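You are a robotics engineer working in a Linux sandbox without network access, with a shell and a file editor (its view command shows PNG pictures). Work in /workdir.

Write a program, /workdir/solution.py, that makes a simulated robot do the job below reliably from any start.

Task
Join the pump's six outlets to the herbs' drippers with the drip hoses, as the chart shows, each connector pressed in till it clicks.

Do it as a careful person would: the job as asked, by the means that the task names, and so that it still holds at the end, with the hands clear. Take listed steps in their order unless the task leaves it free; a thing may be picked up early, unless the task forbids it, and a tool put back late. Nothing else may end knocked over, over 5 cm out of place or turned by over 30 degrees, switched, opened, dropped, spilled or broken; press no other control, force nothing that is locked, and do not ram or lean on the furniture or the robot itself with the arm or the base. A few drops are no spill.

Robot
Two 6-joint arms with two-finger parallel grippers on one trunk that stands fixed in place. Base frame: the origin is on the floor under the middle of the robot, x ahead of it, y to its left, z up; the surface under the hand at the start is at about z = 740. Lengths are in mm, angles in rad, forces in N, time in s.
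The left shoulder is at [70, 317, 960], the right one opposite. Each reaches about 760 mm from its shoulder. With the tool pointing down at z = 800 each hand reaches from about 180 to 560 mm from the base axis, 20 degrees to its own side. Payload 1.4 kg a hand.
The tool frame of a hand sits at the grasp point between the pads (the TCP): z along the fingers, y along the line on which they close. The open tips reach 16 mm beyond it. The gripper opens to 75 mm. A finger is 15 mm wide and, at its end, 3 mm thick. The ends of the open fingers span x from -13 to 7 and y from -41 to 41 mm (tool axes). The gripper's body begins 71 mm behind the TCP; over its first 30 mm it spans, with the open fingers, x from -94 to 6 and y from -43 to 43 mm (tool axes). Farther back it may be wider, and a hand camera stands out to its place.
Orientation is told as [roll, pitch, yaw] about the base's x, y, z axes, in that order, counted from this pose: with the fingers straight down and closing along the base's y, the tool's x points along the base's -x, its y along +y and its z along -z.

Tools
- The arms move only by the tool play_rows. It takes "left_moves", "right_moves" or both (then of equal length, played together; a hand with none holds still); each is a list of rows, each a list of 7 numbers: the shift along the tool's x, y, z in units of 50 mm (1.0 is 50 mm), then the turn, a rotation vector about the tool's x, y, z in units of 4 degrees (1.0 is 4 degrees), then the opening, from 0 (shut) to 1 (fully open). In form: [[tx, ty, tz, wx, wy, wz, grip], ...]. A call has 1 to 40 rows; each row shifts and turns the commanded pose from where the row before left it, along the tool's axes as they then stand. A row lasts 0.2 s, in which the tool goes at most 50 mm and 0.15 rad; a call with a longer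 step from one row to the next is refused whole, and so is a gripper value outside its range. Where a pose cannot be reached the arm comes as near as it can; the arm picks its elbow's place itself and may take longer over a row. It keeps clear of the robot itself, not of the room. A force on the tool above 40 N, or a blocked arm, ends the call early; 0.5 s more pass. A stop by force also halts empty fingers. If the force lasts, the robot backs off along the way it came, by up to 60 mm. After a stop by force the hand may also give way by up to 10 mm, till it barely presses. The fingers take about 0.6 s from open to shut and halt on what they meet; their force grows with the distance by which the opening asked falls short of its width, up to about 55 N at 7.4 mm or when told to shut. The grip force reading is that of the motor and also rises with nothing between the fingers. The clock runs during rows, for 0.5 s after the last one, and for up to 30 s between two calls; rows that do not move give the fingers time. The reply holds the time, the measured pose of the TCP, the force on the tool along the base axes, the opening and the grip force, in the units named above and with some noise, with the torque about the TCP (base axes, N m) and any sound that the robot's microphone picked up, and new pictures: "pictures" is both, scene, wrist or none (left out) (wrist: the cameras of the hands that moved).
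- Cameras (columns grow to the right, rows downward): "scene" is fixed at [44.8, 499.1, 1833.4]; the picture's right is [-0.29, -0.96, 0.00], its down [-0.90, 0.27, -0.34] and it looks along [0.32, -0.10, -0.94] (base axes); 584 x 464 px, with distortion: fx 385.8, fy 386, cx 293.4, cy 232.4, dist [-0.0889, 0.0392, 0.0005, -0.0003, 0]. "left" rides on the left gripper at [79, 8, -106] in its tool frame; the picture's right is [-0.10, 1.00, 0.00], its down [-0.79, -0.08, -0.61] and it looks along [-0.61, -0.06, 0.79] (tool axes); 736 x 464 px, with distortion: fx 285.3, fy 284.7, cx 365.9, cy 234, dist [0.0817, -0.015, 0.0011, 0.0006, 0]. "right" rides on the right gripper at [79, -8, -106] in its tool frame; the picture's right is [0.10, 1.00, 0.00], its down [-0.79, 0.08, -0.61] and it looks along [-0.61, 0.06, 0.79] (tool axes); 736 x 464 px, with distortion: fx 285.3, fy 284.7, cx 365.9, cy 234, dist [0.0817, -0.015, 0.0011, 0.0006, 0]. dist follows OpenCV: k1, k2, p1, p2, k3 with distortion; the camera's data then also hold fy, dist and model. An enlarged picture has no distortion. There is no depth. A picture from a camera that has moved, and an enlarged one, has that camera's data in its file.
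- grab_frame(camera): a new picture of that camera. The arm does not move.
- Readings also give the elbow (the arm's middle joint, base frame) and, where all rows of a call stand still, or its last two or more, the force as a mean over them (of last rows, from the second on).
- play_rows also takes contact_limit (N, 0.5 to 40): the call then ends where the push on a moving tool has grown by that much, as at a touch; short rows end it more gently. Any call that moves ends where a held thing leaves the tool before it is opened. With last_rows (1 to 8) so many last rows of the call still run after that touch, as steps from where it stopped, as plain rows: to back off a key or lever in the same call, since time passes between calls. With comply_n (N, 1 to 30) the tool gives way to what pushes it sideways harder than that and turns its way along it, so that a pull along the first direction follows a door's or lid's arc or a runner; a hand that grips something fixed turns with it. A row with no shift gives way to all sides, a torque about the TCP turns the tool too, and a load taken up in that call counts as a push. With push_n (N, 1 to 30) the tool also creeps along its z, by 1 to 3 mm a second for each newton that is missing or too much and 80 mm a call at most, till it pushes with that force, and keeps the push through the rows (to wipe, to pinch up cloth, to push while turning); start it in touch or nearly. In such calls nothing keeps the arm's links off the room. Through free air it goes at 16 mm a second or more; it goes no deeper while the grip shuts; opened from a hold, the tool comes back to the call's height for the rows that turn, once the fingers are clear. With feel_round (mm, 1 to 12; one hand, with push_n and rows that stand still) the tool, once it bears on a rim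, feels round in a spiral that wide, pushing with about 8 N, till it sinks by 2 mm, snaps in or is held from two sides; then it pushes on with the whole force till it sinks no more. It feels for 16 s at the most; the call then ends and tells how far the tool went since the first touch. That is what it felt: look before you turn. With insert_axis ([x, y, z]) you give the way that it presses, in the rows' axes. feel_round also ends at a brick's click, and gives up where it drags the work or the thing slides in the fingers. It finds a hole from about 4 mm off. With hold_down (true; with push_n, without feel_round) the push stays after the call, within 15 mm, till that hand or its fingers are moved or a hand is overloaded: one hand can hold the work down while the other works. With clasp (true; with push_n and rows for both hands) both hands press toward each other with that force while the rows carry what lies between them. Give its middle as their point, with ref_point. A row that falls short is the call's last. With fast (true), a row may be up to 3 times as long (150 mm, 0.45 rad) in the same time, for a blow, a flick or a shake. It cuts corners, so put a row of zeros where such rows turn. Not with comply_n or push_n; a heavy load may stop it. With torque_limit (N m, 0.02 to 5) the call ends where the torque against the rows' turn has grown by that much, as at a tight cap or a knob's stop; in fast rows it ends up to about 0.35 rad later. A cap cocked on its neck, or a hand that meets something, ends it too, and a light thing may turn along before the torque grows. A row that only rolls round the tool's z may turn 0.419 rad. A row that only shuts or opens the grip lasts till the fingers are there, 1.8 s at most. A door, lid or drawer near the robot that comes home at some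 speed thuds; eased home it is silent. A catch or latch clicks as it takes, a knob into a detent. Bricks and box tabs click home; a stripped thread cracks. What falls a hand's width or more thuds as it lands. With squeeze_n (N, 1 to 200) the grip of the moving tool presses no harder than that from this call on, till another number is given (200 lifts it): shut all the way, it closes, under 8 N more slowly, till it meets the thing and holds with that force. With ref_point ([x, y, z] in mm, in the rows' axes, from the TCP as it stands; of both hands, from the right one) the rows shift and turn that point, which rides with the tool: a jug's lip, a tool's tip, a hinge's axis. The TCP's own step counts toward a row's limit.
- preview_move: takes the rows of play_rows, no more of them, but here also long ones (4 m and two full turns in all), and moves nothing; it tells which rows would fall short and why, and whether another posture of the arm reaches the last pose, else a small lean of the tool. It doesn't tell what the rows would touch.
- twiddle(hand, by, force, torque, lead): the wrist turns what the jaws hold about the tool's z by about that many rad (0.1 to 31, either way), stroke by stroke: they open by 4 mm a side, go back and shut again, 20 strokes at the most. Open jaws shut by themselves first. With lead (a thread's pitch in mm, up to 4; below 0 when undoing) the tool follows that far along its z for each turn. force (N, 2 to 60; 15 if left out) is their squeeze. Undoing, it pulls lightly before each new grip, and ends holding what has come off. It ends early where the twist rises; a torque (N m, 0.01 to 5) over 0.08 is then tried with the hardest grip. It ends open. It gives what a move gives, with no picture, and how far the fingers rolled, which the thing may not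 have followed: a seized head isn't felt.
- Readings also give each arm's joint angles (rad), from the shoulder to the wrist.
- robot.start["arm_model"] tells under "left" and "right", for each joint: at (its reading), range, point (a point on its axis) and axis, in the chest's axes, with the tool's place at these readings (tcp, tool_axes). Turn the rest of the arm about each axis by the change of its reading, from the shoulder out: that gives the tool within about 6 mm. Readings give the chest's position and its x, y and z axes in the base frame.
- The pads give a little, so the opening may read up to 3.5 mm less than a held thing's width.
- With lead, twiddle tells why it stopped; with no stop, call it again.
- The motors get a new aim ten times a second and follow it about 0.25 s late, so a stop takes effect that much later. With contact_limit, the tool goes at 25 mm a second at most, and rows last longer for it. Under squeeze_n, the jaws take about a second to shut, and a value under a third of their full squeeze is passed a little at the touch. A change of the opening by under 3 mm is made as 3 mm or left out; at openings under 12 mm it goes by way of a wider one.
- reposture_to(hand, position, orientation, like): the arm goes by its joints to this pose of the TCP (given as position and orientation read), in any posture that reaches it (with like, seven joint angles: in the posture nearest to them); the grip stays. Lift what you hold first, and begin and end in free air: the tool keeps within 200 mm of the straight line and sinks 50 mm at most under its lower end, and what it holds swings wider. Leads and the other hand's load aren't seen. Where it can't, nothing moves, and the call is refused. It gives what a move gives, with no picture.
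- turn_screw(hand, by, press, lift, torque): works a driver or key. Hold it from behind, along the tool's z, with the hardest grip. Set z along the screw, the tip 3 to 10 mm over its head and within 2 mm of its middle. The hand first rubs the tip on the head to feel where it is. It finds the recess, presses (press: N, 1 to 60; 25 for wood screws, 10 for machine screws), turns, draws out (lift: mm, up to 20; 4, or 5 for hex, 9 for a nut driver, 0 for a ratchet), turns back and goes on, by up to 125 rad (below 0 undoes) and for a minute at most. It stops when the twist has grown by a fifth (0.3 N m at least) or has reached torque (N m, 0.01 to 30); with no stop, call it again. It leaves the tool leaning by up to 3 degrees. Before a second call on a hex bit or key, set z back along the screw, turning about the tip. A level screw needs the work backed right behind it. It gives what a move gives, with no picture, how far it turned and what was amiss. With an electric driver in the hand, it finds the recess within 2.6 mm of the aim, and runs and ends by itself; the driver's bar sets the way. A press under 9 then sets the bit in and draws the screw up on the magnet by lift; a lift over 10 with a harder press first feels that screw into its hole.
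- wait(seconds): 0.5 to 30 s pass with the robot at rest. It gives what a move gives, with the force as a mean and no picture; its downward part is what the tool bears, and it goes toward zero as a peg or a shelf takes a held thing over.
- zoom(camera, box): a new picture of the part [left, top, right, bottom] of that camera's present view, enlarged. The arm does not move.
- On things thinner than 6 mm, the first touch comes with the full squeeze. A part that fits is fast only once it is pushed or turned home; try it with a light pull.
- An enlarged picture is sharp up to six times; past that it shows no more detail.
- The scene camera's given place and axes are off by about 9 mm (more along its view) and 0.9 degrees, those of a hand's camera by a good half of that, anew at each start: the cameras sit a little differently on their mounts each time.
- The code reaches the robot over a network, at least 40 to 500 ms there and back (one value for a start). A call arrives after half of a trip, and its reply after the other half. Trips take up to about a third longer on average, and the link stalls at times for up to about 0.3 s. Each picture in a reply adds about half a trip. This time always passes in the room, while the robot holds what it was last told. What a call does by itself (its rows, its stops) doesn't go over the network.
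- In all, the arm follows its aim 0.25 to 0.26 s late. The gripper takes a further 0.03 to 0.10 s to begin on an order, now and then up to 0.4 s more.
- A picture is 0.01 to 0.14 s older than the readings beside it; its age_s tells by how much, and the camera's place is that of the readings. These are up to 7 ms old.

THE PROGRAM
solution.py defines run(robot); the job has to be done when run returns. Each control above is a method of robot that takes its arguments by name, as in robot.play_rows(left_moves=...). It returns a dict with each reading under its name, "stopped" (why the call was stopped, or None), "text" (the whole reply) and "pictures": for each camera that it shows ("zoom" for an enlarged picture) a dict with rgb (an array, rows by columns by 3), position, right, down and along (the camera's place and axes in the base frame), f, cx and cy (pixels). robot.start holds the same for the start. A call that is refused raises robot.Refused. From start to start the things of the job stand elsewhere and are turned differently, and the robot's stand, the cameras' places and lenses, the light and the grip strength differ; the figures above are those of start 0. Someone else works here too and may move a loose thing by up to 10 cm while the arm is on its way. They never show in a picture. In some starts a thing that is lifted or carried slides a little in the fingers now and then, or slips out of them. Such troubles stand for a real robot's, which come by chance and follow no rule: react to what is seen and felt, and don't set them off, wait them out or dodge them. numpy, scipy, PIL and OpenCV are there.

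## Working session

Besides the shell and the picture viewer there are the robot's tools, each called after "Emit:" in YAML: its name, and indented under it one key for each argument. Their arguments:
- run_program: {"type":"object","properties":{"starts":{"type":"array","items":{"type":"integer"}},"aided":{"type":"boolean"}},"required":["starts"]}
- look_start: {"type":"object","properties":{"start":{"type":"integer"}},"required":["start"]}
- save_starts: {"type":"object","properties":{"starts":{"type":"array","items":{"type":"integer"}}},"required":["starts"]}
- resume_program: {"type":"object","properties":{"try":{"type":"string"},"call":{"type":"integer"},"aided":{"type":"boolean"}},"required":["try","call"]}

Start 0 reads:
time: 0.0
left_position: [158.6, 540.2, 977.6]
left_orientation: [0.009, 0.004, 0.003]
left_force: [-0.3, -0.3, 0.0]
left_wrist_torque: [-0.01, -0.05, 0.0]
left_grip_width: 75.0
left_finger_force: 0.1
left_joint angles: [-1.031, 0.023, 0.0, 1.813, 1.3, 1.58, -1.028]
left_elbow: [72.9, 322.1, 1224.1]
right_position: [271.3, 27.0, 977.5]
right_orientation: [-0.004, 0.0, 0.002]
right_force: [-0.5, -0.5, 0.4]
right_wrist_torque: [-0.02, 0.0, 0.02]
right_grip_width: 75.0
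right_finger_force: 0.1
right_joint angles: [0.909, 0.59, 0.0, 1.068, 1.487, 1.573, 0.908]
right_elbow: [161.9, -167.9, 1178.9]
chest position: [-0.0, -0.0, 959.9]
chest axes: [[1.0, -0.0004, 0.0], [0.0004, 1.0, 0.0], [0.0, 0.0, 1.0]]
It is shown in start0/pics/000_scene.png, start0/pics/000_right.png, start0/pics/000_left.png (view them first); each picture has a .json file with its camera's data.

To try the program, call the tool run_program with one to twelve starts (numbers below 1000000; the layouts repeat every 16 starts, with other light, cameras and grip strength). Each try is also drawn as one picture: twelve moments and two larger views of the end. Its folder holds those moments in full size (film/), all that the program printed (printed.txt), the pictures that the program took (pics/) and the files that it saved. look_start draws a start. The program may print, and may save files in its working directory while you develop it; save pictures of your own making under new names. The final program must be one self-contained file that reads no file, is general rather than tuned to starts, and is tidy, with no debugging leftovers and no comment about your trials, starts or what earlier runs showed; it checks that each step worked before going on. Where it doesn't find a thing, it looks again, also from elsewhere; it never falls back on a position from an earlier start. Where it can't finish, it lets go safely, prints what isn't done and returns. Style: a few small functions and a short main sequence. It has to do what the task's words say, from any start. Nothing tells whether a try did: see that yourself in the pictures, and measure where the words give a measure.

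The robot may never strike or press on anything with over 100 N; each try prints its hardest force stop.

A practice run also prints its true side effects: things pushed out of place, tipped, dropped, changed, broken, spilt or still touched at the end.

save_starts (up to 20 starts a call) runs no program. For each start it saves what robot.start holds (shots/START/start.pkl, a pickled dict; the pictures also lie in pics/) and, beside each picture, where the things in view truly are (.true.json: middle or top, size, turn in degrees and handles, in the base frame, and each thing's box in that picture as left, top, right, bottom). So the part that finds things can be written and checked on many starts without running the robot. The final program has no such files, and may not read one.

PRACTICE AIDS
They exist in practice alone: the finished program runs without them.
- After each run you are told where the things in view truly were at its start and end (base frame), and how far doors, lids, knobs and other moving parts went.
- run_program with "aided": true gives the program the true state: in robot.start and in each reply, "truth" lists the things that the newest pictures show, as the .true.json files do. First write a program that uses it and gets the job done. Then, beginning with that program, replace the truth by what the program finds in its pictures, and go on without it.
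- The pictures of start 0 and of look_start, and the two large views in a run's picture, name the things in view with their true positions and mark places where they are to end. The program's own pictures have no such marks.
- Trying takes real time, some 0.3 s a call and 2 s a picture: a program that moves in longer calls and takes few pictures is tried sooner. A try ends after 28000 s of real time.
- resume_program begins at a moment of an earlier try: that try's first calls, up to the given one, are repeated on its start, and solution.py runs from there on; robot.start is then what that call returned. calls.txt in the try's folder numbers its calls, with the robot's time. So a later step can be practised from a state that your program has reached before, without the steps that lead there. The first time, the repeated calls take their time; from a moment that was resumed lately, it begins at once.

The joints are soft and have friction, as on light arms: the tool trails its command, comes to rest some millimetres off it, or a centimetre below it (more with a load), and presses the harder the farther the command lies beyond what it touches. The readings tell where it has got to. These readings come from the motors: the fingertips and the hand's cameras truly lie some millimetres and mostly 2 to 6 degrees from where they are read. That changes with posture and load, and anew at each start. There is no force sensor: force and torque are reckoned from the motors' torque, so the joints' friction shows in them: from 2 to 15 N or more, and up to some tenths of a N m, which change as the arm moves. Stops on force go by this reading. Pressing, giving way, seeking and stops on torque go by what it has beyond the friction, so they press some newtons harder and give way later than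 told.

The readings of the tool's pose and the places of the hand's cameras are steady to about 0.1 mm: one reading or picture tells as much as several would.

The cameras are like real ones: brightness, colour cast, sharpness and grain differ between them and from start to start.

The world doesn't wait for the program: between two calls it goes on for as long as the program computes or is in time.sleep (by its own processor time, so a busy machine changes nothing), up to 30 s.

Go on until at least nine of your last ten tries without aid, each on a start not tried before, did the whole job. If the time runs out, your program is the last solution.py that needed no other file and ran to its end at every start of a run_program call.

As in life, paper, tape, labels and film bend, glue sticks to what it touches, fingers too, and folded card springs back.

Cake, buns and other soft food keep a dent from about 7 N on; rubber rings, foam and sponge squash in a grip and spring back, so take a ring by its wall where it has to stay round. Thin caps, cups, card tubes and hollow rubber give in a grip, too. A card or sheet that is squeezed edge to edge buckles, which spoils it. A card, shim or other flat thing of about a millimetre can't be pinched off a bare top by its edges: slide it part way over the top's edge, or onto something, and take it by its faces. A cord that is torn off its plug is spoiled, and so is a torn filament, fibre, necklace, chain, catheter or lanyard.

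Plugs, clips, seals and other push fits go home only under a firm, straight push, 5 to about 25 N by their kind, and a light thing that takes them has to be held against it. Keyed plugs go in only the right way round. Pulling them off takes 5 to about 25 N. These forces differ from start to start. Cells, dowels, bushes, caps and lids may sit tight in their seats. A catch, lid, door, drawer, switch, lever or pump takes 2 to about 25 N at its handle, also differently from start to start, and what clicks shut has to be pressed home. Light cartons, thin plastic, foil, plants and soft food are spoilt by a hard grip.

```bash
cd /workdir && ls -laR . | head -50 && cat start0/pics/*.json | head -200; nproc; free -g; python3 -c "import cv2, scipy, numpy; print(cv2.__version__, scipy.__version__, numpy.__version__)"; pip list 2>/dev/null
```

```text
.:
total 16
drwxr-xr-x  4 agent agent 4096 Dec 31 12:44 .
drwxr-xr-x 22 root  root  4096 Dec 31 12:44 ..
drwxr-xr-x  2 agent agent 4096 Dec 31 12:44 pics
drwxr-xr-x  3 agent agent 4096 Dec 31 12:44 start0

./pics:
total 8
drwxr-xr-x 2 agent agent 4096 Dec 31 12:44 .
drwxr-xr-x 4 agent agent 4096 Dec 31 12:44 ..

./start0:
total 12
drwxr-xr-x 3 agent agent 4096 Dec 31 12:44 .
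drwxr-xr-x 4 agent agent 4096 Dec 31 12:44 ..
drwxr-xr-x 2 agent agent 4096 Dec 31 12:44 pics

./start0/pics:
total 1344
drwxr-xr-x 2 agent agent   4096 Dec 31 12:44 .
drwxr-xr-x 3 agent agent   4096 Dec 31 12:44 ..
-rw-r--r-- 1 agent agent    273 Jan  1  1970 000_left.json
-rw-r--r-- 1 agent agent 522595 Jan  1  1970 000_left.png
-rw-r--r-- 1 agent agent    273 Jan  1  1970 000_right.json
-rw-r--r-- 1 agent agent 436219 Jan  1  1970 000_right.png
-rw-r--r-- 1 agent agent    274 Jan  1  1970 000_scene.json
-rw-r--r-- 1 agent agent 392954 Jan  1  1970 000_scene.png
{"position": [78.5, 546.4, 1084.3], "right": [0.0939, 0.9955, 0.0089], "down": [0.7896, -0.0799, 0.6084], "along": [0.6064, -0.0501, -0.7936], "f": 285.3, "cx": 365.9, "cy": 234.0, "fy": 284.7, "dist": [0.0817, -0.015, 0.0011, 0.0006, 0], "model": "radial", "age_s": 0.093}{"position": [191.0, 19.9, 1084.4], "right": [-0.0992, 0.9951, -0.0031], "down": [0.7872, 0.0803, 0.6115], "along": [0.6088, 0.0581, -0.7912], "f": 285.3, "cx": 365.9, "cy": 234.0, "fy": 284.7, "dist": [0.0817, -0.015, 0.0011, 0.0006, 0], "model": "radial", "age_s": 0.091}{"position": [44.8, 499.1, 1833.4], "right": [-0.2906, -0.9568, 0.0], "down": [-0.9008, 0.2736, -0.3372], "along": [0.3227, -0.098, -0.9414], "f": 385.8, "cx": 293.4, "cy": 232.4, "fy": 386.0, "dist": [-0.0889, 0.0392, 0.0005, -0.0003, 0], "model": "radial", "age_s": 0.092}2
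               total        used        free      shared  buff/cache   available
Mem:               3           0           3           0           0           3
Swap:              0           0           0
4.12.0 1.16.1 2.3.5
```

View /workdir/start0/pics/000_scene.png

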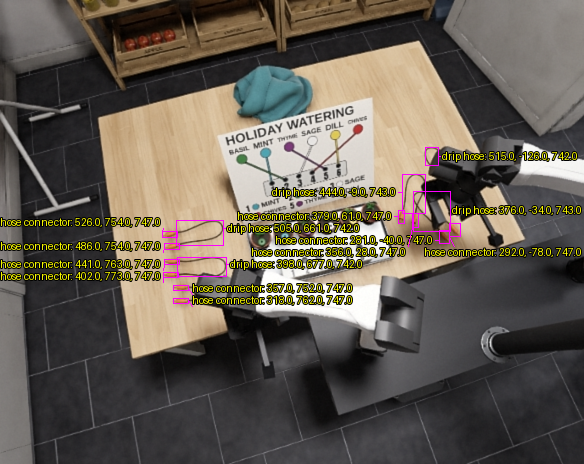

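View /workdir/start0/pics/000_right.png

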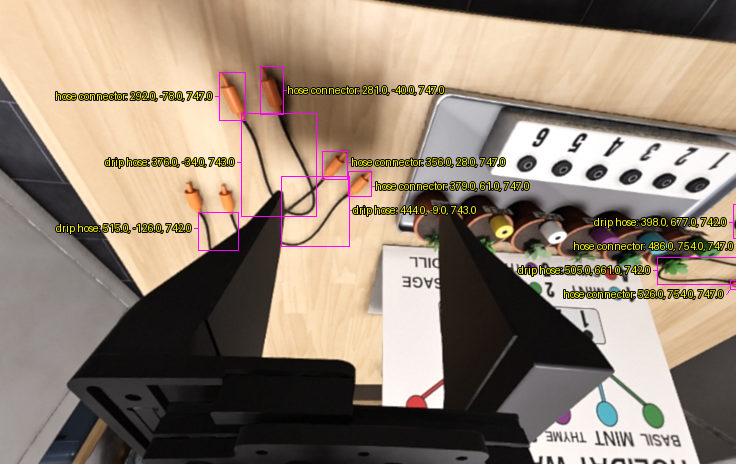

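View /workdir/start0/pics/000_left.png

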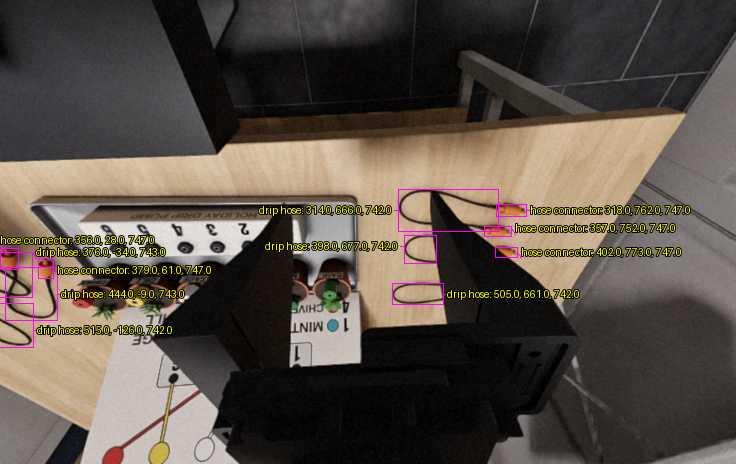

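Emit:
save_starts:
  starts: [0,1,2,3,4,5,6,7,8,9,10,11,12,13,14,15]

```text
shots/0: start.pkl, pics/000_scene.true.json, pics/000_right.true.json, pics/000_left.true.json
shots/1: start.pkl, pics/000_scene.true.json, pics/000_right.true.json, pics/000_left.true.json
shots/2: start.pkl, pics/000_scene.true.json, pics/000_right.true.json, pics/000_left.true.json
shots/3: start.pkl, pics/000_scene.true.json, pics/000_right.true.json, pics/000_left.true.json
shots/4: start.pkl, pics/000_scene.true.json, pics/000_right.true.json, pics/000_left.true.json
shots/5: start.pkl, pics/000_scene.true.json, pics/000_right.true.json, pics/000_left.true.json
shots/6: start.pkl, pics/000_scene.true.json, pics/000_right.true.json, pics/000_left.true.json
shots/7: start.pkl, pics/000_scene.true.json, pics/000_right.true.json, pics/000_left.true.json
shots/8: start.pkl, pics/000_scene.true.json, pics/000_right.true.json, pics/000_left.true.json
shots/9: start.pkl, pics/000_scene.true.json, pics/000_right.true.json, pics/000_left.true.json
shots/10: start.pkl, pics/000_scene.true.json, pics/000_right.true.json, pics/000_left.true.json
shots/11: start.pkl, pics/000_scene.true.json, pics/000_right.true.json, pics/000_left.true.json
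shots/12: start.pkl, pics/000_scene.true.json, pics/000_right.true.json, pics/000_left.true.json
shots/13: start.pkl, pics/000_scene.true.json, pics/000_right.true.json, pics/000_left.true.json
shots/14: start.pkl, pics/000_scene.true.json, pics/000_right.true.json, pics/000_left.true.json
shots/15: start.pkl, pics/000_scene.true.json, pics/000_right.true.json, pics/000_left.true.json
```

```bash
cd /workdir && ls shots/0 shots/0/pics && python3 -c "
import json,pickle
for c in ['scene','left','right']:
    d=json.load(open(f'shots/0/pics/000_{c}.true.json'))
    print(c, type(d))
    for e in (d if isinstance(d,list) else d.items()): print(e)
s=pickle.load(open('shots/0/start.pkl','rb'))
for k,v in s.items():
    if k=='pictures':
        for c,p in v.items(): print(c,{a:(b if a!='rgb' else b.shape) for a,b in p.items()})
    else: print(k,':',v)
"
```

```text
shots/0:
pics
start.pkl

shots/0/pics:
000_left.json
000_left.png
000_left.true.json
000_right.json
000_right.png
000_right.true.json
000_scene.json
000_scene.png
000_scene.true.json
scene <class 'dict'>
('time_s', 0.0)
('things', [{'name': 'drip hose', 'centre': [376.0, -34.0, 743.0], 'corners': [[312.0, -73.0, 747.0], [438.0, -35.0, 742.0], [429.0, -1.0, 745.0], [301.0, -34.0, 747.0]], 'top_z': 747.0, 'box': [413, 191, 450, 231]}, {'name': 'hose connector', 'centre': [292.0, -78.0, 747.0], 'size': [14.0, 14.0, 43.0], 'yaw': 93.0, 'tilt': 90, 'foot_top_z': [740.0, 754.0], 'box': [449, 223, 460, 236]}, {'name': 'hose connector', 'centre': [281.0, -40.0, 747.0], 'size': [14.0, 14.0, 43.0], 'yaw': -72.0, 'tilt': 90, 'foot_top_z': [740.0, 754.0], 'box': [439, 230, 449, 243]}, {'name': 'drip hose', 'centre': [314.0, 666.0, 742.0], 'corners': [[316.0, 605.0, 742.0], [352.0, 732.0, 747.0], [313.0, 742.0, 747.0], [283.0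, 614.0, 742.0]], 'top_z': 747.0}, {'name': 'hose connector', 'centre': [318.0, 762.0, 747.0], 'size': [14.0, 14.0, 43.0], 'yaw': -16.0, 'tilt': 90, 'foot_top_z': [740.0, 754.0], 'box': [173, 298, 188, 303]}, {'name': 'hose connector', 'centre': [357.0, 752.0, 747.0], 'size': [14.0, 14.0, 43.0], 'yaw': 168.0, 'tilt': 90, 'foot_top_z': [740.0, 754.0], 'box': [173, 285, 188, 290]}, {'name': 'drip hose', 'centre': [398.0, 677.0, 742.0], 'corners': [[400.0, 616.0, 742.0], [435.0, 743.0, 747.0], [396.0, 753.0, 747.0], [366.0, 625.0, 742.0]], 'top_z': 747.0, 'box': [177, 257, 226, 276]}, {'name': 'hose connector', 'centre': [402.0, 773.0, 747.0], 'size': [14.0, 14.0, 43.0], 'yaw': -17.0, 'tilt': 90, 'foot_top_z': [740.0, 754.0], 'box': [163, 272, 178, 277]}, {'name': 'hose connector', 'centre': [441.0, 763.0, 747.0], 'size': [14.0, 14.0, 43.0], 'yaw': 168.0, 'tilt': 90, 'foot_top_z': [740.0, 754.0], 'box': [164, 259, 179, 264]}, {'name': 'drip hose', 'centre': [505.0, 661.0, 742.0], 'corners': [[487.0, 602.0, 742.0], [522.0, 601.0, 742.0], [526.0, 733.0, 747.0], [486.0, 734.0, 747.0]], 'top_z': 747.0, 'box': [176, 220, 223, 245]}, {'name': 'hose connector', 'centre': [486.0, 754.0, 747.0], 'size': [14.0, 14.0, 43.0], 'yaw': -3.0, 'tilt': 90, 'foot_top_z': [740.0, 754.0], 'box': [164, 243, 179, 249]}, {'name': 'hose connector', 'centre': [526.0, 754.0, 747.0], 'size': [14.0, 14.0, 43.0], 'yaw': -178.0, 'tilt': 90, 'foot_top_z': [740.0, 754.0], 'box': [162, 231, 177, 237]}, {'name': 'drip hose', 'centre': [444.0, -9.0, 743.0], 'corners': [[481.0, -57.0, 744.0], [502.0, -29.0, 742.0], [396.0, 50.0, 747.0], [373.0, 17.0, 747.0]], 'top_z': 747.0, 'box': [402, 174, 425, 213]}, {'name': 'hose connector', 'centre': [356.0, 28.0, 747.0], 'size': [14.0, 14.0, 43.0], 'yaw': 48.0, 'tilt':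 90, 'foot_top_z': [740.0, 754.0], 'box': [412, 213, 418, 227]}, {'name': 'hose connector', 'centre': [379.0, 61.0, 747.0], 'size': [14.0, 14.0, 43.0], 'yaw': -81.0, 'tilt': 90, 'foot_top_z': [740.0, 754.0], 'box': [398, 210, 404, 223]}, {'name': 'drip hose', 'centre': [515.0, -126.0, 742.0], 'corners': [[443.0, -149.0, 747.0], [574.0, -142.0, 742.0], [574.0, -107.0, 742.0], [441.0, -108.0, 747.0]], 'top_z': 747.0, 'box': [425, 147, 438, 165]}])
left <class 'dict'>
('time_s', 0.0)
('things', [{'name': 'drip hose', 'centre': [376.0, -34.0, 743.0], 'corners': [[312.0, -73.0, 747.0], [438.0, -35.0, 742.0], [429.0, -1.0, 745.0], [301.0, -34.0, 747.0]], 'top_z': 747.0, 'box': [-29, 252, 32, 297]}, {'name': 'hose connector', 'centre': [292.0, -78.0, 747.0], 'size': [14.0, 14.0, 43.0], 'yaw': 93.0, 'tilt': 90, 'foot_top_z': [740.0, 754.0]}, {'name': 'hose connector', 'centre': [281.0, -40.0, 747.0], 'size': [14.0, 14.0, 43.0], 'yaw': -72.0, 'tilt': 90, 'foot_top_z': [740.0, 754.0]}, {'name': 'drip hose', 'centre': [314.0, 666.0, 742.0], 'corners': [[316.0, 605.0, 742.0], [352.0, 732.0, 747.0], [313.0, 742.0, 747.0], [283.0, 614.0, 742.0]], 'top_z': 747.0, 'box': [398, 189, 498, 231]}, {'name': 'hose connector', 'centre': [318.0, 762.0, 747.0], 'size': [14.0, 14.0, 43.0], 'yaw': -16.0, 'tilt': 90, 'foot_top_z': [740.0, 754.0], 'box': [496, 204, 526, 216]}, {'name': 'hose connector', 'centre': [357.0, 752.0, 747.0], 'size': [14.0, 14.0, 43.0], 'yaw': 168.0, 'tilt': 90, 'foot_top_z': [740.0, 754.0], 'box': [484, 226, 511, 236]}, {'name': 'drip hose', 'centre': [398.0, 677.0, 742.0], 'corners': [[400.0, 616.0, 742.0], [435.0, 743.0, 747.0], [396.0, 753.0, 747.0], [366.0, 625.0, 742.0]], 'top_z': 747.0, 'box': [404, 235, 436, 263]}, {'name': 'hose connector', 'centre': [402.0, 773.0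, 747.0], 'size': [14.0, 14.0, 43.0], 'yaw': -17.0, 'tilt': 90, 'foot_top_z': [740.0, 754.0], 'box': [495, 247, 517, 257]}, {'name': 'hose connector', 'centre': [441.0, 763.0, 747.0], 'size': [14.0, 14.0, 43.0], 'yaw': 168.0, 'tilt': 90, 'foot_top_z': [740.0, 754.0]}, {'name': 'drip hose', 'centre': [505.0, 661.0, 742.0], 'corners': [[487.0, 602.0, 742.0], [522.0, 601.0, 742.0], [526.0, 733.0, 747.0], [486.0, 734.0, 747.0]], 'top_z': 747.0, 'box': [392, 283, 443, 304]}, {'name': 'hose connector', 'centre': [486.0, 754.0, 747.0], 'size': [14.0, 14.0, 43.0], 'yaw': -3.0, 'tilt': 90, 'foot_top_z': [740.0, 754.0]}, {'name': 'hose connector', 'centre': [526.0, 754.0, 747.0], 'size': [14.0, 14.0, 43.0], 'yaw': -178.0, 'tilt': 90, 'foot_top_z': [740.0, 754.0]}, {'name': 'drip hose', 'centre': [444.0, -9.0, 743.0], 'corners': [[481.0, -57.0, 744.0], [502.0, -29.0, 742.0], [396.0, 50.0, 747.0], [373.0, 17.0, 747.0]], 'top_z': 747.0, 'box': [5, 267, 57, 320]}, {'name': 'hose connector', 'centre': [356.0, 28.0, 747.0], 'size': [14.0, 14.0, 43.0], 'yaw': 48.0, 'tilt': 90, 'foot_top_z': [740.0, 754.0], 'box': [0, 248, 18, 269]}, {'name': 'hose connector', 'centre': [379.0, 61.0, 747.0], 'size': [14.0, 14.0, 43.0], 'yaw': -81.0, 'tilt': 90, 'foot_top_z': [740.0, 754.0], 'box': [38, 258, 53, 278]}, {'name': 'drip hose', 'centre': [515.0, -126.0, 742.0], 'corners': [[443.0, -149.0, 747.0], [574.0, -142.0, 742.0], [574.0, -107.0, 742.0], [441.0, -108.0, 747.0]], 'top_z': 747.0, 'box': [-30, 303, 33, 347]}])
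right <class 'dict'>
('time_s', 0.0)
('things', [{'name': 'drip hose', 'centre': [376.0, -34.0, 743.0], 'corners': [[312.0, -73.0, 747.0], [438.0, -35.0, 742.0], [429.0, -1.0, 745.0], [301.0, -34.0, 747.0]], 'top_z': 747.0, 'box': [241, 113, 316, 216]}, {'name': 'hose connector', 'centre': [292.0, -78.0, 747.0], 'size': [14.0, 14.0, 43.0], 'yaw': 93.0, 'tilt': 90, 'foot_top_z': [740.0, 754.0], 'box': [219, 72, 245, 120]}, {'name': 'hose connector', 'centre': [281.0, -40.0, 747.0], 'size': [14.0, 14.0, 43.0], 'yaw': -72.0, 'tilt': 90, 'foot_top_z': [740.0, 754.0], 'box': [260, 66, 283, 114]}, {'name': 'drip hose', 'centre': [314.0, 666.0, 742.0], 'corners': [[316.0, 605.0, 742.0], [352.0, 732.0, 747.0], [313.0, 742.0, 747.0], [283.0, 614.0, 742.0]], 'top_z': 747.0}, {'name': 'hose connector', 'centre': [318.0, 762.0, 747.0], 'size': [14.0, 14.0, 43.0], 'yaw': -16.0, 'tilt': 90, 'foot_top_z': [740.0, 754.0]}, {'name': 'hose connector', 'centre': [357.0, 752.0, 747.0], 'size': [14.0, 14.0, 43.0], 'yaw': 168.0, 'tilt': 90, 'foot_top_z': [740.0, 754.0]}, {'name': 'drip hose', 'centre': [398.0, 677.0, 742.0], 'corners': [[400.0, 616.0, 742.0], [435.0, 743.0, 747.0], [396.0, 753.0, 747.0], [366.0, 625.0, 742.0]], 'top_z': 747.0, 'box': [733, 204, 762, 238]}, {'name': 'hose connector', 'centre': [402.0, 773.0, 747.0], 'size': [14.0, 14.0, 43.0], 'yaw': -17.0, 'tilt': 90, 'foot_top_z': [740.0, 754.0]}, {'name': 'hose connector', 'centre': [441.0, 763.0, 747.0], 'size': [14.0, 14.0, 43.0], 'yaw': 168.0, 'tilt': 90, 'foot_top_z': [740.0, 754.0]}, {'name': 'drip hose', 'centre': [505.0, 661.0, 742.0], 'corners': [[487.0, 602.0, 742.0], [522.0, 601.0, 742.0], [526.0, 733.0, 747.0], [486.0, 734.0, 747.0]], 'top_z': 747.0, 'box': [657, 257, 757, 284]}, {'name': 'hose connector', 'centre':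 [486.0, 754.0, 747.0], 'size': [14.0, 14.0, 43.0], 'yaw': -3.0, 'tilt': 90, 'foot_top_z': [740.0, 754.0], 'box': [753, 264, 762, 272]}, {'name': 'hose connector', 'centre': [526.0, 754.0, 747.0], 'size': [14.0, 14.0, 43.0], 'yaw': -178.0, 'tilt': 90, 'foot_top_z': [740.0, 754.0], 'box': [730, 280, 755, 289]}, {'name': 'drip hose', 'centre': [444.0, -9.0, 743.0], 'corners': [[481.0, -57.0, 744.0], [502.0, -29.0, 742.0], [396.0, 50.0, 747.0], [373.0, 17.0, 747.0]], 'top_z': 747.0, 'box': [281, 176, 349, 246]}, {'name': 'hose connector', 'centre': [356.0, 28.0, 747.0], 'size': [14.0, 14.0, 43.0], 'yaw': 48.0, 'tilt': 90, 'foot_top_z': [740.0, 754.0], 'box': [322, 151, 347, 179]}, {'name': 'hose connector', 'centre': [379.0, 61.0, 747.0], 'size': [14.0, 14.0, 43.0], 'yaw': -81.0, 'tilt': 90, 'foot_top_z': [740.0, 754.0], 'box': [348, 171, 371, 196]}, {'name': 'drip hose', 'centre': [515.0, -126.0, 742.0], 'corners': [[443.0, -149.0, 747.0], [574.0, -142.0, 742.0], [574.0, -107.0, 742.0], [441.0, -108.0, 747.0]], 'top_z': 747.0, 'box': [198, 212, 238, 250]}])
stopped : None
text : time: 0.0
left_position: [158.6, 540.2, 977.6]
left_orientation: [0.009, 0.004, 0.003]
left_force: [-0.3, -0.3, 0.0]
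left_wrist_torque: [-0.01, -0.05, 0.0]
left_grip_width: 75.0
left_finger_force: 0.1
left_joint angles: [-1.031, 0.023, 0.0, 1.813, 1.3, 1.58, -1.028]
left_elbow: [72.9, 322.1, 1224.1]
right_position: [271.3, 27.0, 977.5]
right_orientation: [-0.004, 0.0, 0.002]
right_force: [-0.5, -0.5, 0.4]
right_wrist_torque: [-0.02, 0.0, 0.02]
right_grip_width: 75.0
right_finger_force: 0.1
right_joint angles: [0.909, 0.59, 0.0, 1.068, 1.487, 1.573, 0.908]
right_elbow: [161.9, -167.9, 1178.9]
chest position: [-0.0, -0.0, 959.9]
chest axes: [[1.0, -0.0004, 0.0], [0.0004, 1.0, 0.0], [0.0, 0.0, 1.0]]
time : 0.0
left_position : [158.6, 540.2, 977.6]
left_orientation : [0.009, 0.004, 0.003]
left_force : [-0.3, -0.3, 0.0]
left_wrist_torque : [-0.01, -0.05, 0.0]
left_grip_width : 75.0
left_finger_force : 0.1
left_joint angles : [-1.031, 0.023, 0.0, 1.813, 1.3, 1.58, -1.028]
left_elbow : [72.9, 322.1, 1224.1]
right_position : [271.3, 27.0, 977.5]
right_orientation : [-0.004, 0.0, 0.002]
right_force : [-0.5, -0.5, 0.4]
right_wrist_torque : [-0.02, 0.0, 0.02]
right_grip_width : 75.0
right_finger_force : 0.1
right_joint angles : [0.909, 0.59, 0.0, 1.068, 1.487, 1.573, 0.908]
right_elbow : [161.9, -167.9, 1178.9]
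chest position : [-0.0, -0.0, 959.9]
chest axes : [[1.0, -0.0004, 0.0], [0.0004, 1.0, 0.0], [0.0, 0.0, 1.0]]
scene {'position': array([  44.8,  499.1, 1833.4]), 'right': array([-0.2906, -0.9568,  0.    ]), 'down': array([-0.9008,  0.2736, -0.3372]), 'along': array([ 0.3227, -0.098 , -0.9414]), 'f': 385.8, 'cx': 293.4, 'cy': 232.4, 'fy': 386.0, 'dist': array([-0.0889,  0.0392,  0.0005, -0.0003,  0.    ]), 'model': 'radial', 'age_s': 0.092, 'rgb': (464, 584, 3)}
right {'position': array([ 191. ,   19.9, 1084.4]), 'right': array([-0.0992,  0.9951, -0.0031]), 'down': array([0.7872, 0.0803, 0.6115]), 'along': array([ 0.6088,  0.0581, -0.7912]), 'f': 285.3, 'cx': 365.9, 'cy': 234.0, 'fy': 284.7, 'dist': array([ 0.0817, -0.015 ,  0.0011,  0.0006,  0.    ]), 'model': 'radial', 'age_s': 0.091, 'rgb': (464, 736, 3)}
left {'position': array([  78.5,  546.4, 1084.3]), 'right': array([0.0939, 0.9955, 0.0089]), 'down': array([ 0.7896, -0.0799,  0.6084]), 'along': array([ 0.6064, -0.0501, -0.7936]), 'f': 285.3, 'cx': 365.9, 'cy': 234.0, 'fy': 284.7, 'dist': array([ 0.0817, -0.015 ,  0.0011,  0.0006,  0.    ]), 'model': 'radial', 'age_s': 0.093, 'rgb': (464, 736, 3)}
arm_model : {'left': {'at': [-1.03184, 0.02234, 0.00017, 1.81427, 1.3001, 1.57865, -1.028], 'range': [[-2.58309, 3.01942], [-1.53589, 2.05949], [0.0, 0.0], [0.03491, 3.05433], [-1.53589, 1.53589], [0.03491, 3.10669], [-2.05949, 2.05949]], 'point': [[60.0, 300.0, -40.9], [70.3, 317.2, 0.0], [70.3, 317.2, 0.0], [73.3, 322.2, 263.9], [202.7, 538.6, 257.5], [223.2, 572.8, 183.7], [202.7, 539.2, 148.2]], 'axis': [[0.0, 0.0, -1.0], [-0.8583, 0.5132, 0.0], [0.0, 0.0, 0.0], [-0.8583, 0.5132, 0.0], [-0.8583, 0.5132, 0.0], [0.5132, 0.8582, 0.005], [0.0042, -0.0084, 1.0]], 'slides': [False, False, False, False, False, False, False], 'tcp':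 [158.2, 540.2, 17.4], 'tool_axes': [[-1.0, -0.0039, 0.0042], [-0.0038, 1.0, 0.0084], [-0.0042, 0.0084, -1.0]]}, 'right': {'at': [0.90897, 0.58957, 0.0, 1.06901, 1.48632, 1.57272, 0.90705], 'range': [[-2.58309, 3.01942], [-1.53589, 2.05949], [0.0, 0.0], [0.03491, 3.05433], [-1.53589, 1.53589], [0.03491, 3.10669], [-2.05949, 2.05949]], 'point': [[60.0, -300.0, -40.9], [72.3, -284.2, 0.0], [72.3, -284.2, 0.0], [162.5, -168.4, 219.4], [315.7, 28.3, 257.7], [339.9, 59.2, 183.6], [315.6, 27.9, 148.4]], 'axis': [[0.0, 0.0, 1.0], [-0.7888, 0.6146, 0.0], [0.0, 0.0, 0.0], [-0.7888, 0.6146, 0.0], [-0.7888, 0.6146, 0.0], [-0.6146, -0.7888, 0.0033], [-0.0006, -0.0038, -1.0]], 'slides': [False, False, False, False, False, False, False], 'tcp': [271.5, 27.3, 17.4], 'tool_axes': [[-1.0, -0.0018, 0.0006], [-0.0018, 1.0, -0.0038], [-0.0006, -0.0038, -1.0]]}}
```

```bash
cd /workdir && mkdir -p tmp && python3 -c "
import pickle, numpy as np, cv2
for part in range(2):
  ims=[]
  for i in range(part*8,part*8+8):
    s=pickle.load(open(f'shots/{i}/start.pkl','rb'))
    im=s['pictures']['scene']['rgb'][:,:,::-1].copy()
    cv2.putText(im,str(i),(5,25),0,1,(0,255,255),2)
    ims.append(cv2.resize(im,(584,464)))
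    print(i,s['pictures']['scene']['position'],s['pictures']['scene']['rgb'].shape,s['pictures']['scene']['f'],s['pictures']['left']['rgb'].shape,s['pictures']['left']['f'],s['left_position'],s['right_position'],s['chest position'])
  ims.append(np.zeros_like(ims[0]))
  cv2.imwrite(f'tmp/m{part}.png',np.vstack([np.hstack(ims[k*3:k*3+3]) for k in range(3)]))
"
```

```text
0 [  44.8  499.1 1833.4] (464, 584, 3) 385.8 (464, 736, 3) 285.3 [158.6, 540.2, 977.6] [271.3, 27.0, 977.5] [-0.0, -0.0, 959.9]
1 [  22.3   28.8 1479.5] (464, 584, 3) 295.0 (464, 736, 3) 285.3 [173.4, 531.6, 976.6] [272.2, -7.2, 977.6] [-0.0, -0.1, 960.0]
2 [ -25.5 1185.8 1123.5] (464, 584, 3) 505.6 (464, 736, 3) 285.3 [267.7, 391.8, 977.1] [269.0, 50.4, 977.1] [0.0, -0.1, 959.9]
3 [  63.7 1147.9 1098.7] (464, 584, 3) 521.1 (464, 736, 3) 285.3 [176.1, 530.9, 977.5] [308.9, -365.9, 972.9] [0.2, -0.0, 960.0]
4 [-147.1 -293.5 1436. ] (464, 584, 3) 446.1 (464, 736, 3) 285.3 [158.3, 544.1, 977.7] [272.4, 17.2, 977.4] [-0.2, -0.0, 959.9]
5 [-135.3 1489.2 1320.7] (464, 584, 3) 560.7 (464, 736, 3) 285.3 [158.3, 543.6, 999.9] [271.5, 35.2, 977.4] [-0.1, -0.0, 959.9]
6 [ -41.9 1256.6 1152.7] (464, 584, 3) 538.1 (464, 736, 3) 285.3 [158.6, 538.5, 976.8] [272.5, 19.2, 977.4] [0.2, 0.2, 960.2]
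7 [-168.6 1177.9 1158.6] (464, 584, 3) 491.5 (464, 736, 3) 285.3 [158.7, 541.1, 977.4] [272.2, 30.9, 977.2] [-0.1, 0.0, 959.8]
8 [  55.6  556.9 1809.8] (464, 584, 3) 323.8 (464, 736, 3) 285.3 [158.4, 538.8, 1015.7] [273.1, -1.6, 977.6] [-0.0, -0.0, 960.0]
9 [-379.6 1373.9 1412.3] (464, 584, 3) 560.7 (464, 736, 3) 285.3 [158.9, 539.8, 977.3] [271.0, 38.3, 977.6] [0.1, -0.3, 960.0]
10 [-122.6  426.1 2146.7] (464, 584, 3) 560.7 (464, 736, 3) 285.3 [158.9, 542.5, 978.2] [274.0, 2.1, 977.7] [-0.2, 0.1, 960.0]
11 [-121.5 1479.5 1330.6] (464, 584, 3) 560.7 (464, 736, 3) 285.3 [159.3, 537.9, 977.9] [270.8, 39.3, 977.6] [-0.0, -0.1, 959.9]
12 [-319.9 -864.8 2143.8] (464, 584, 3) 560.7 (464, 736, 3) 285.3 [171.8, 537.4, 978.6] [310.1, -363.6, 974.6] [0.0, 0.1, 959.8]
13 [-116.6 1109.7 1182.8] (464, 584, 3) 540.8 (464, 736, 3) 285.3 [157.2, 544.3, 976.7] [270.9, 36.0, 977.6] [0.2, -0.1, 959.9]
14 [ -30.6 1161.  1108.4] (464, 584, 3) 527.0 (464, 736, 3) 285.3 [286.0, 376.1, 977.6] [272.0, 33.9, 977.4] [-0.0, -0.0, 959.8]
15 [  18.6   30.7 1477. ] (464, 584, 3) 290.6 (464, 736, 3) 285.3 [157.6, 545.1, 977.7] [271.9, 15.1, 977.5] [0.0, -0.2, 960.0]
```

View /workdir/tmp/m0.png

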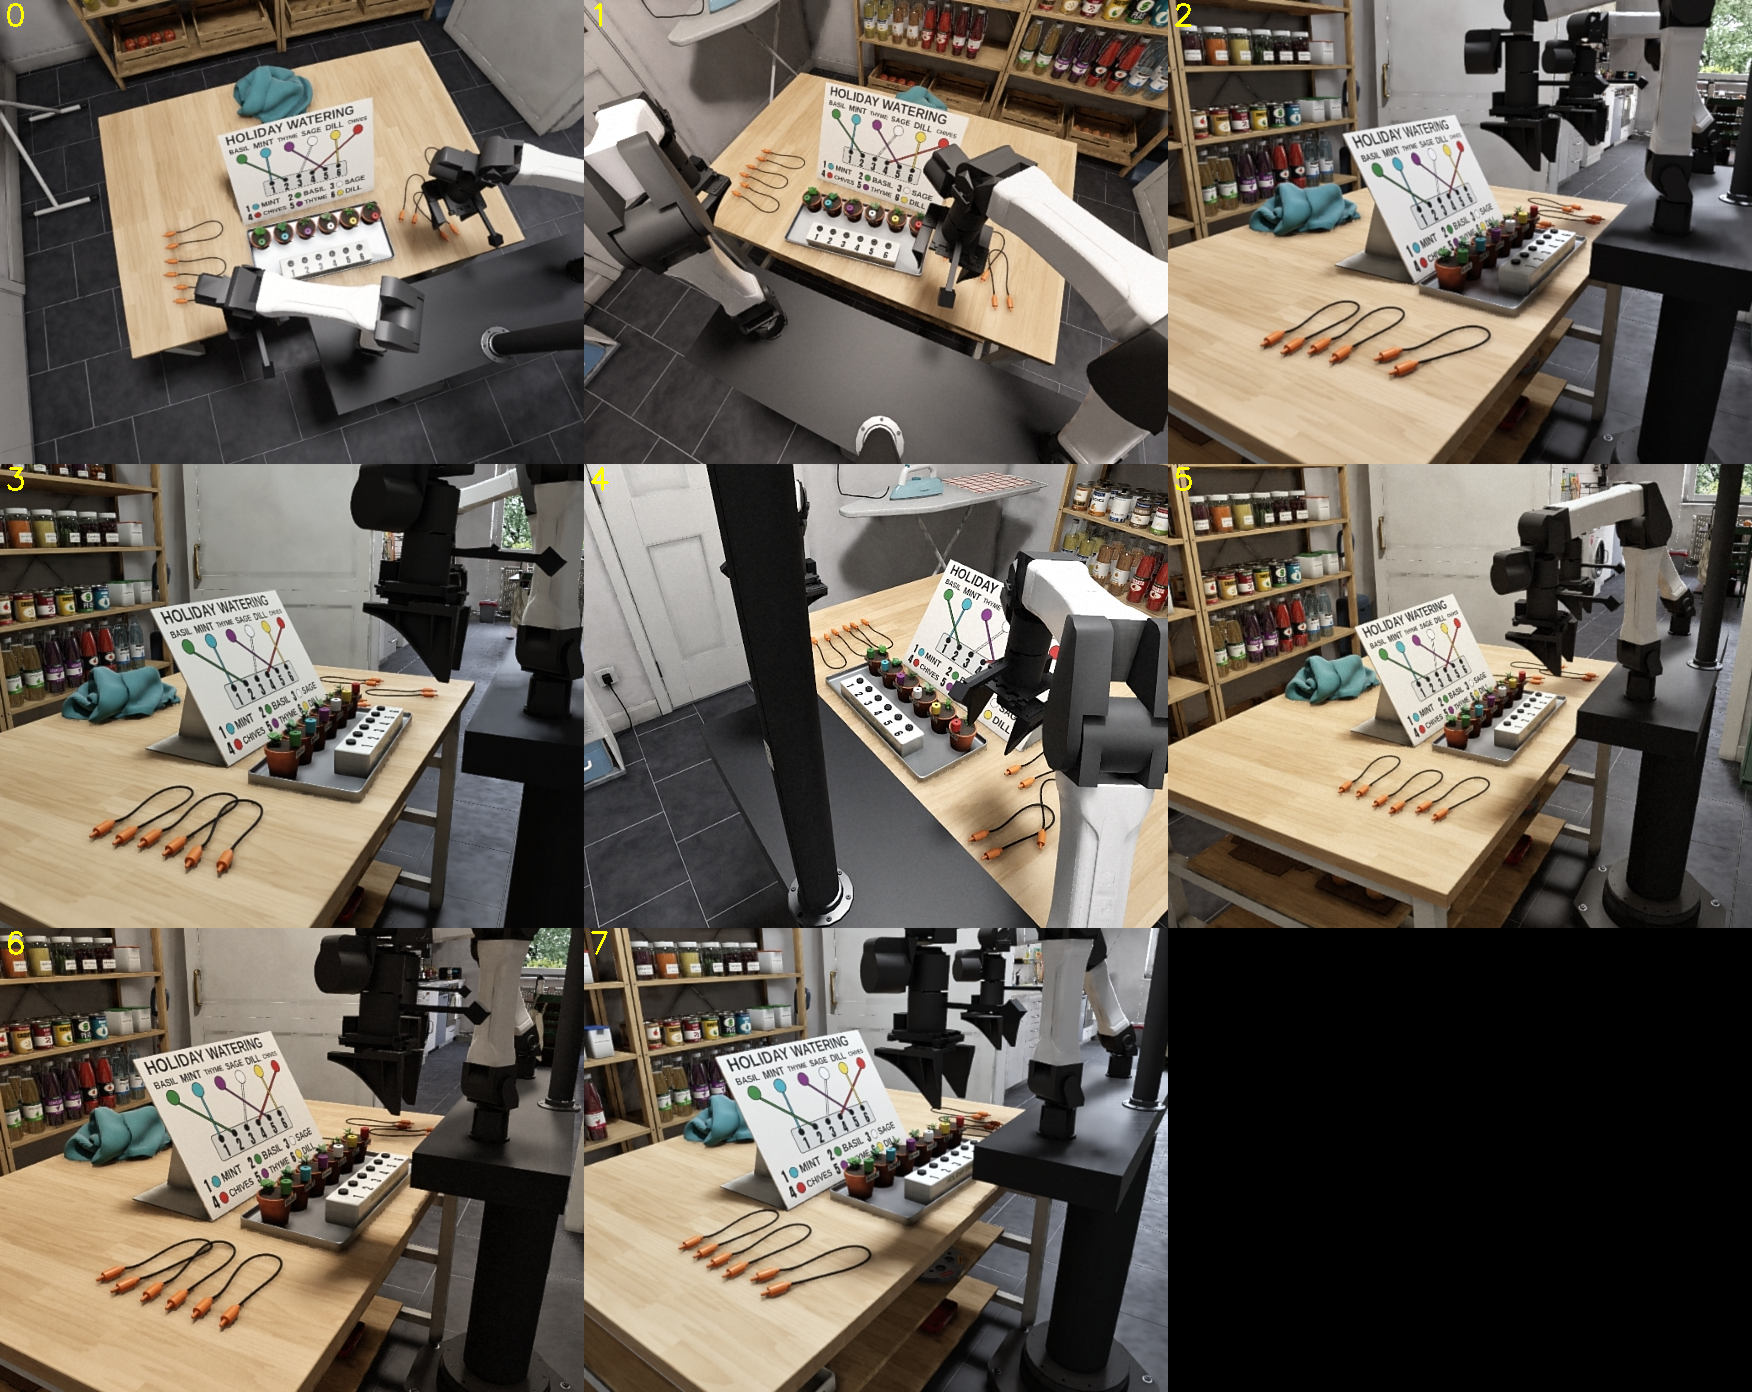

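View /workdir/tmp/m1.png

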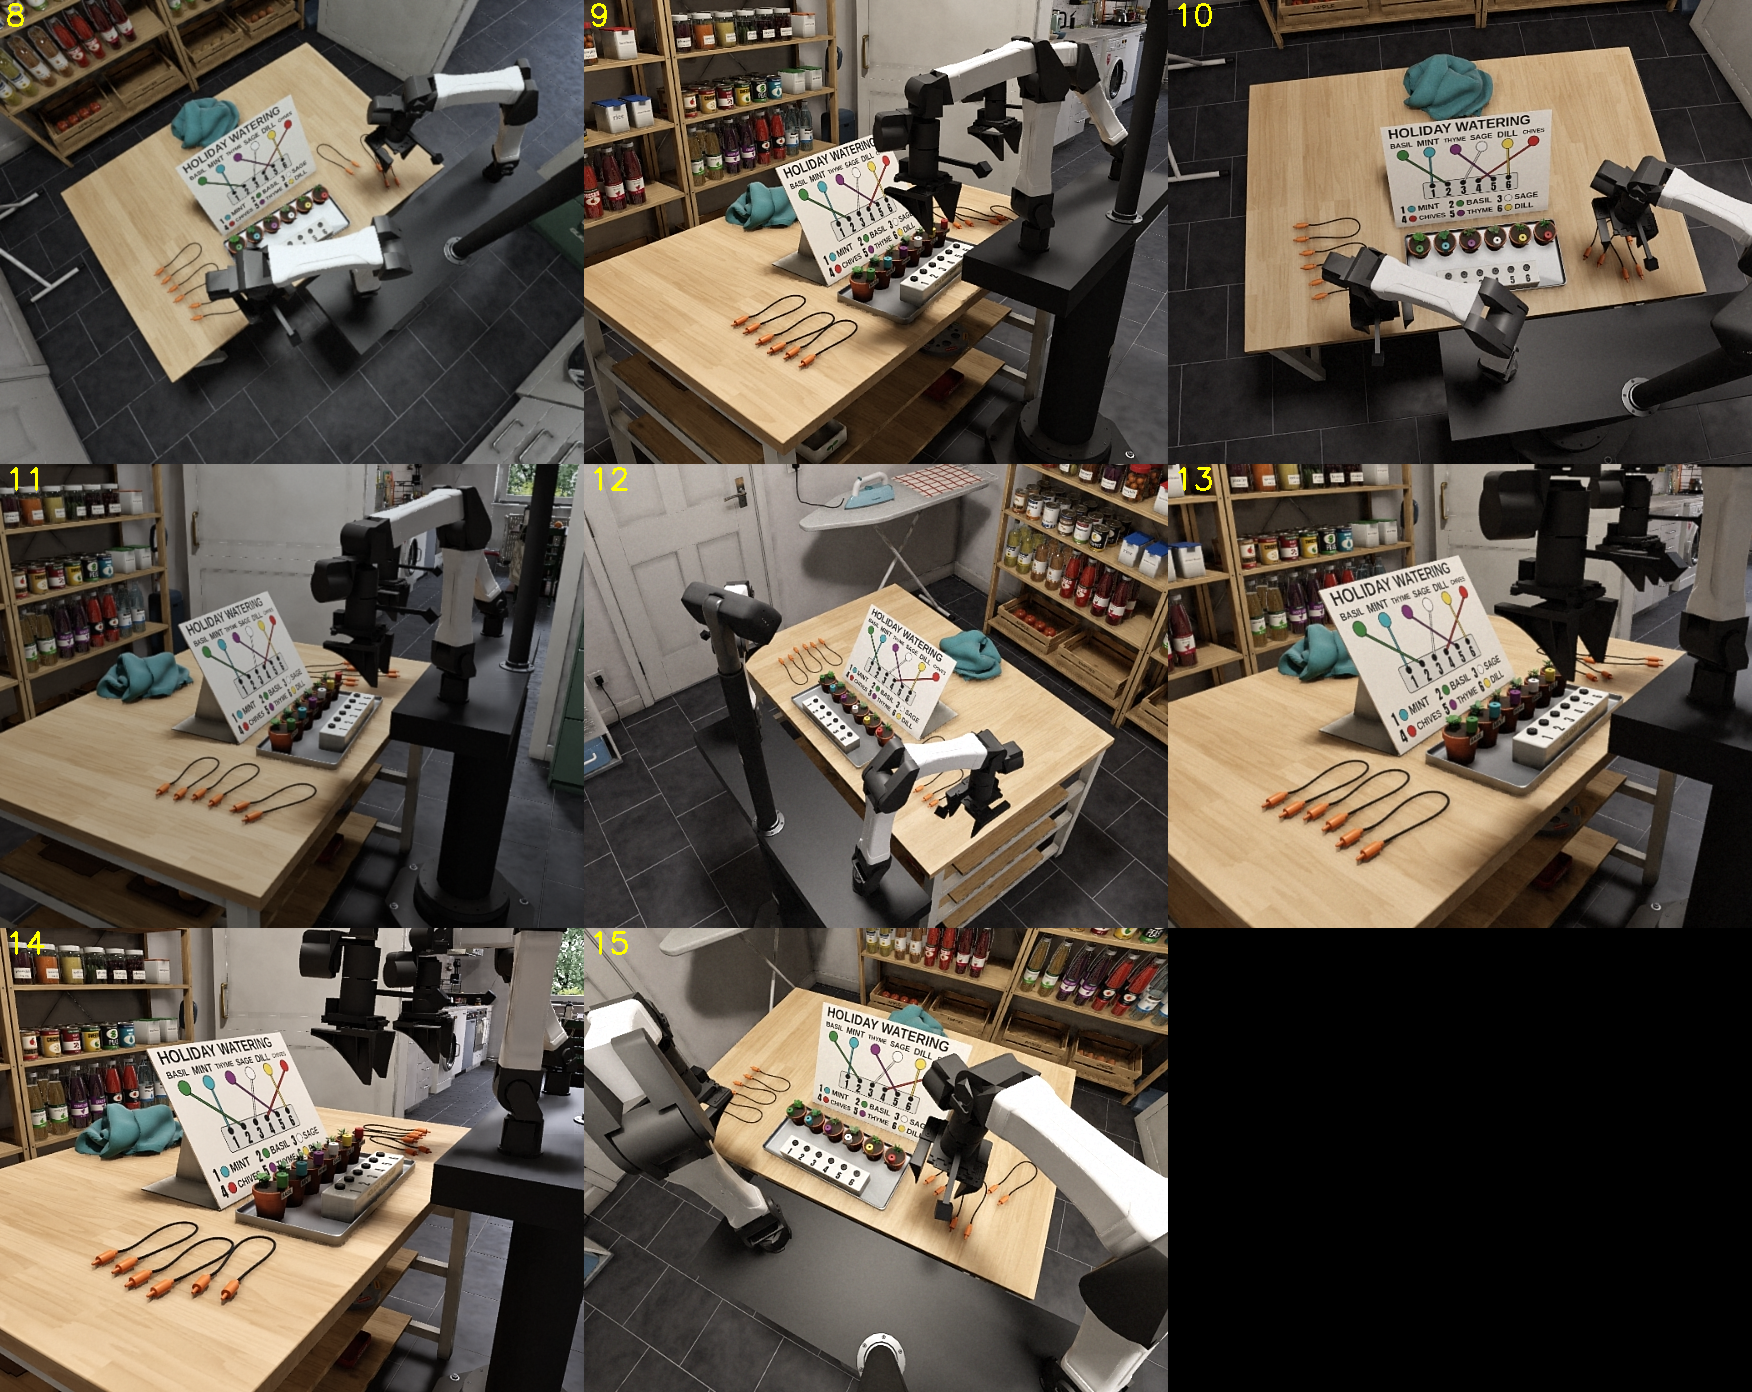

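```bash
cd /workdir
python3 -c "
import json, numpy as np, cv2
ims=[]
for i in range(16):
    T={}
    for c in ['scene','left','right']:
        for t in json.load(open(f'shots/{i}/pics/000_{c}.true.json'))['things']:
            T[(t['name'],tuple(t['centre']))]=t
    im=np.full((260,440,3),255,np.uint8)
    P=lambda p:(int((850-p[1])*0.4),int((650-p[0])*0.4))
    for y in range(-200,851,100): cv2.line(im,P((0,y)),P((650,y)),(230,230,230) if y else (150,150,150))
    for x in range(0,651,100): cv2.line(im,P((x,-250)),P((x,850)),(230,230,230))
    cv2.circle(im,P((60,300)),5,(255,0,0),-1)
    for t in T.values():
        if t['name']=='hose connector': cv2.circle(im,P(t['centre']),3,(0,120,255),-1)
        elif 'corners' in t: cv2.polylines(im,[np.array([P(c) for c in t['corners']])],True,(0,0,0))
        else: print(t)
    cv2.putText(im,str(i)+' n=%d'%len(T),(5,15),0,.5,(0,0,0)); cv2.rectangle(im,(0,0),(439,259),(0,0,0))
    ims.append(im)
cv2.imwrite('tmp/lay.png',np.vstack([np.hstack(ims[k*4:k*4+4]) for k in range(4)]))
"
```

```text
(no output)
```

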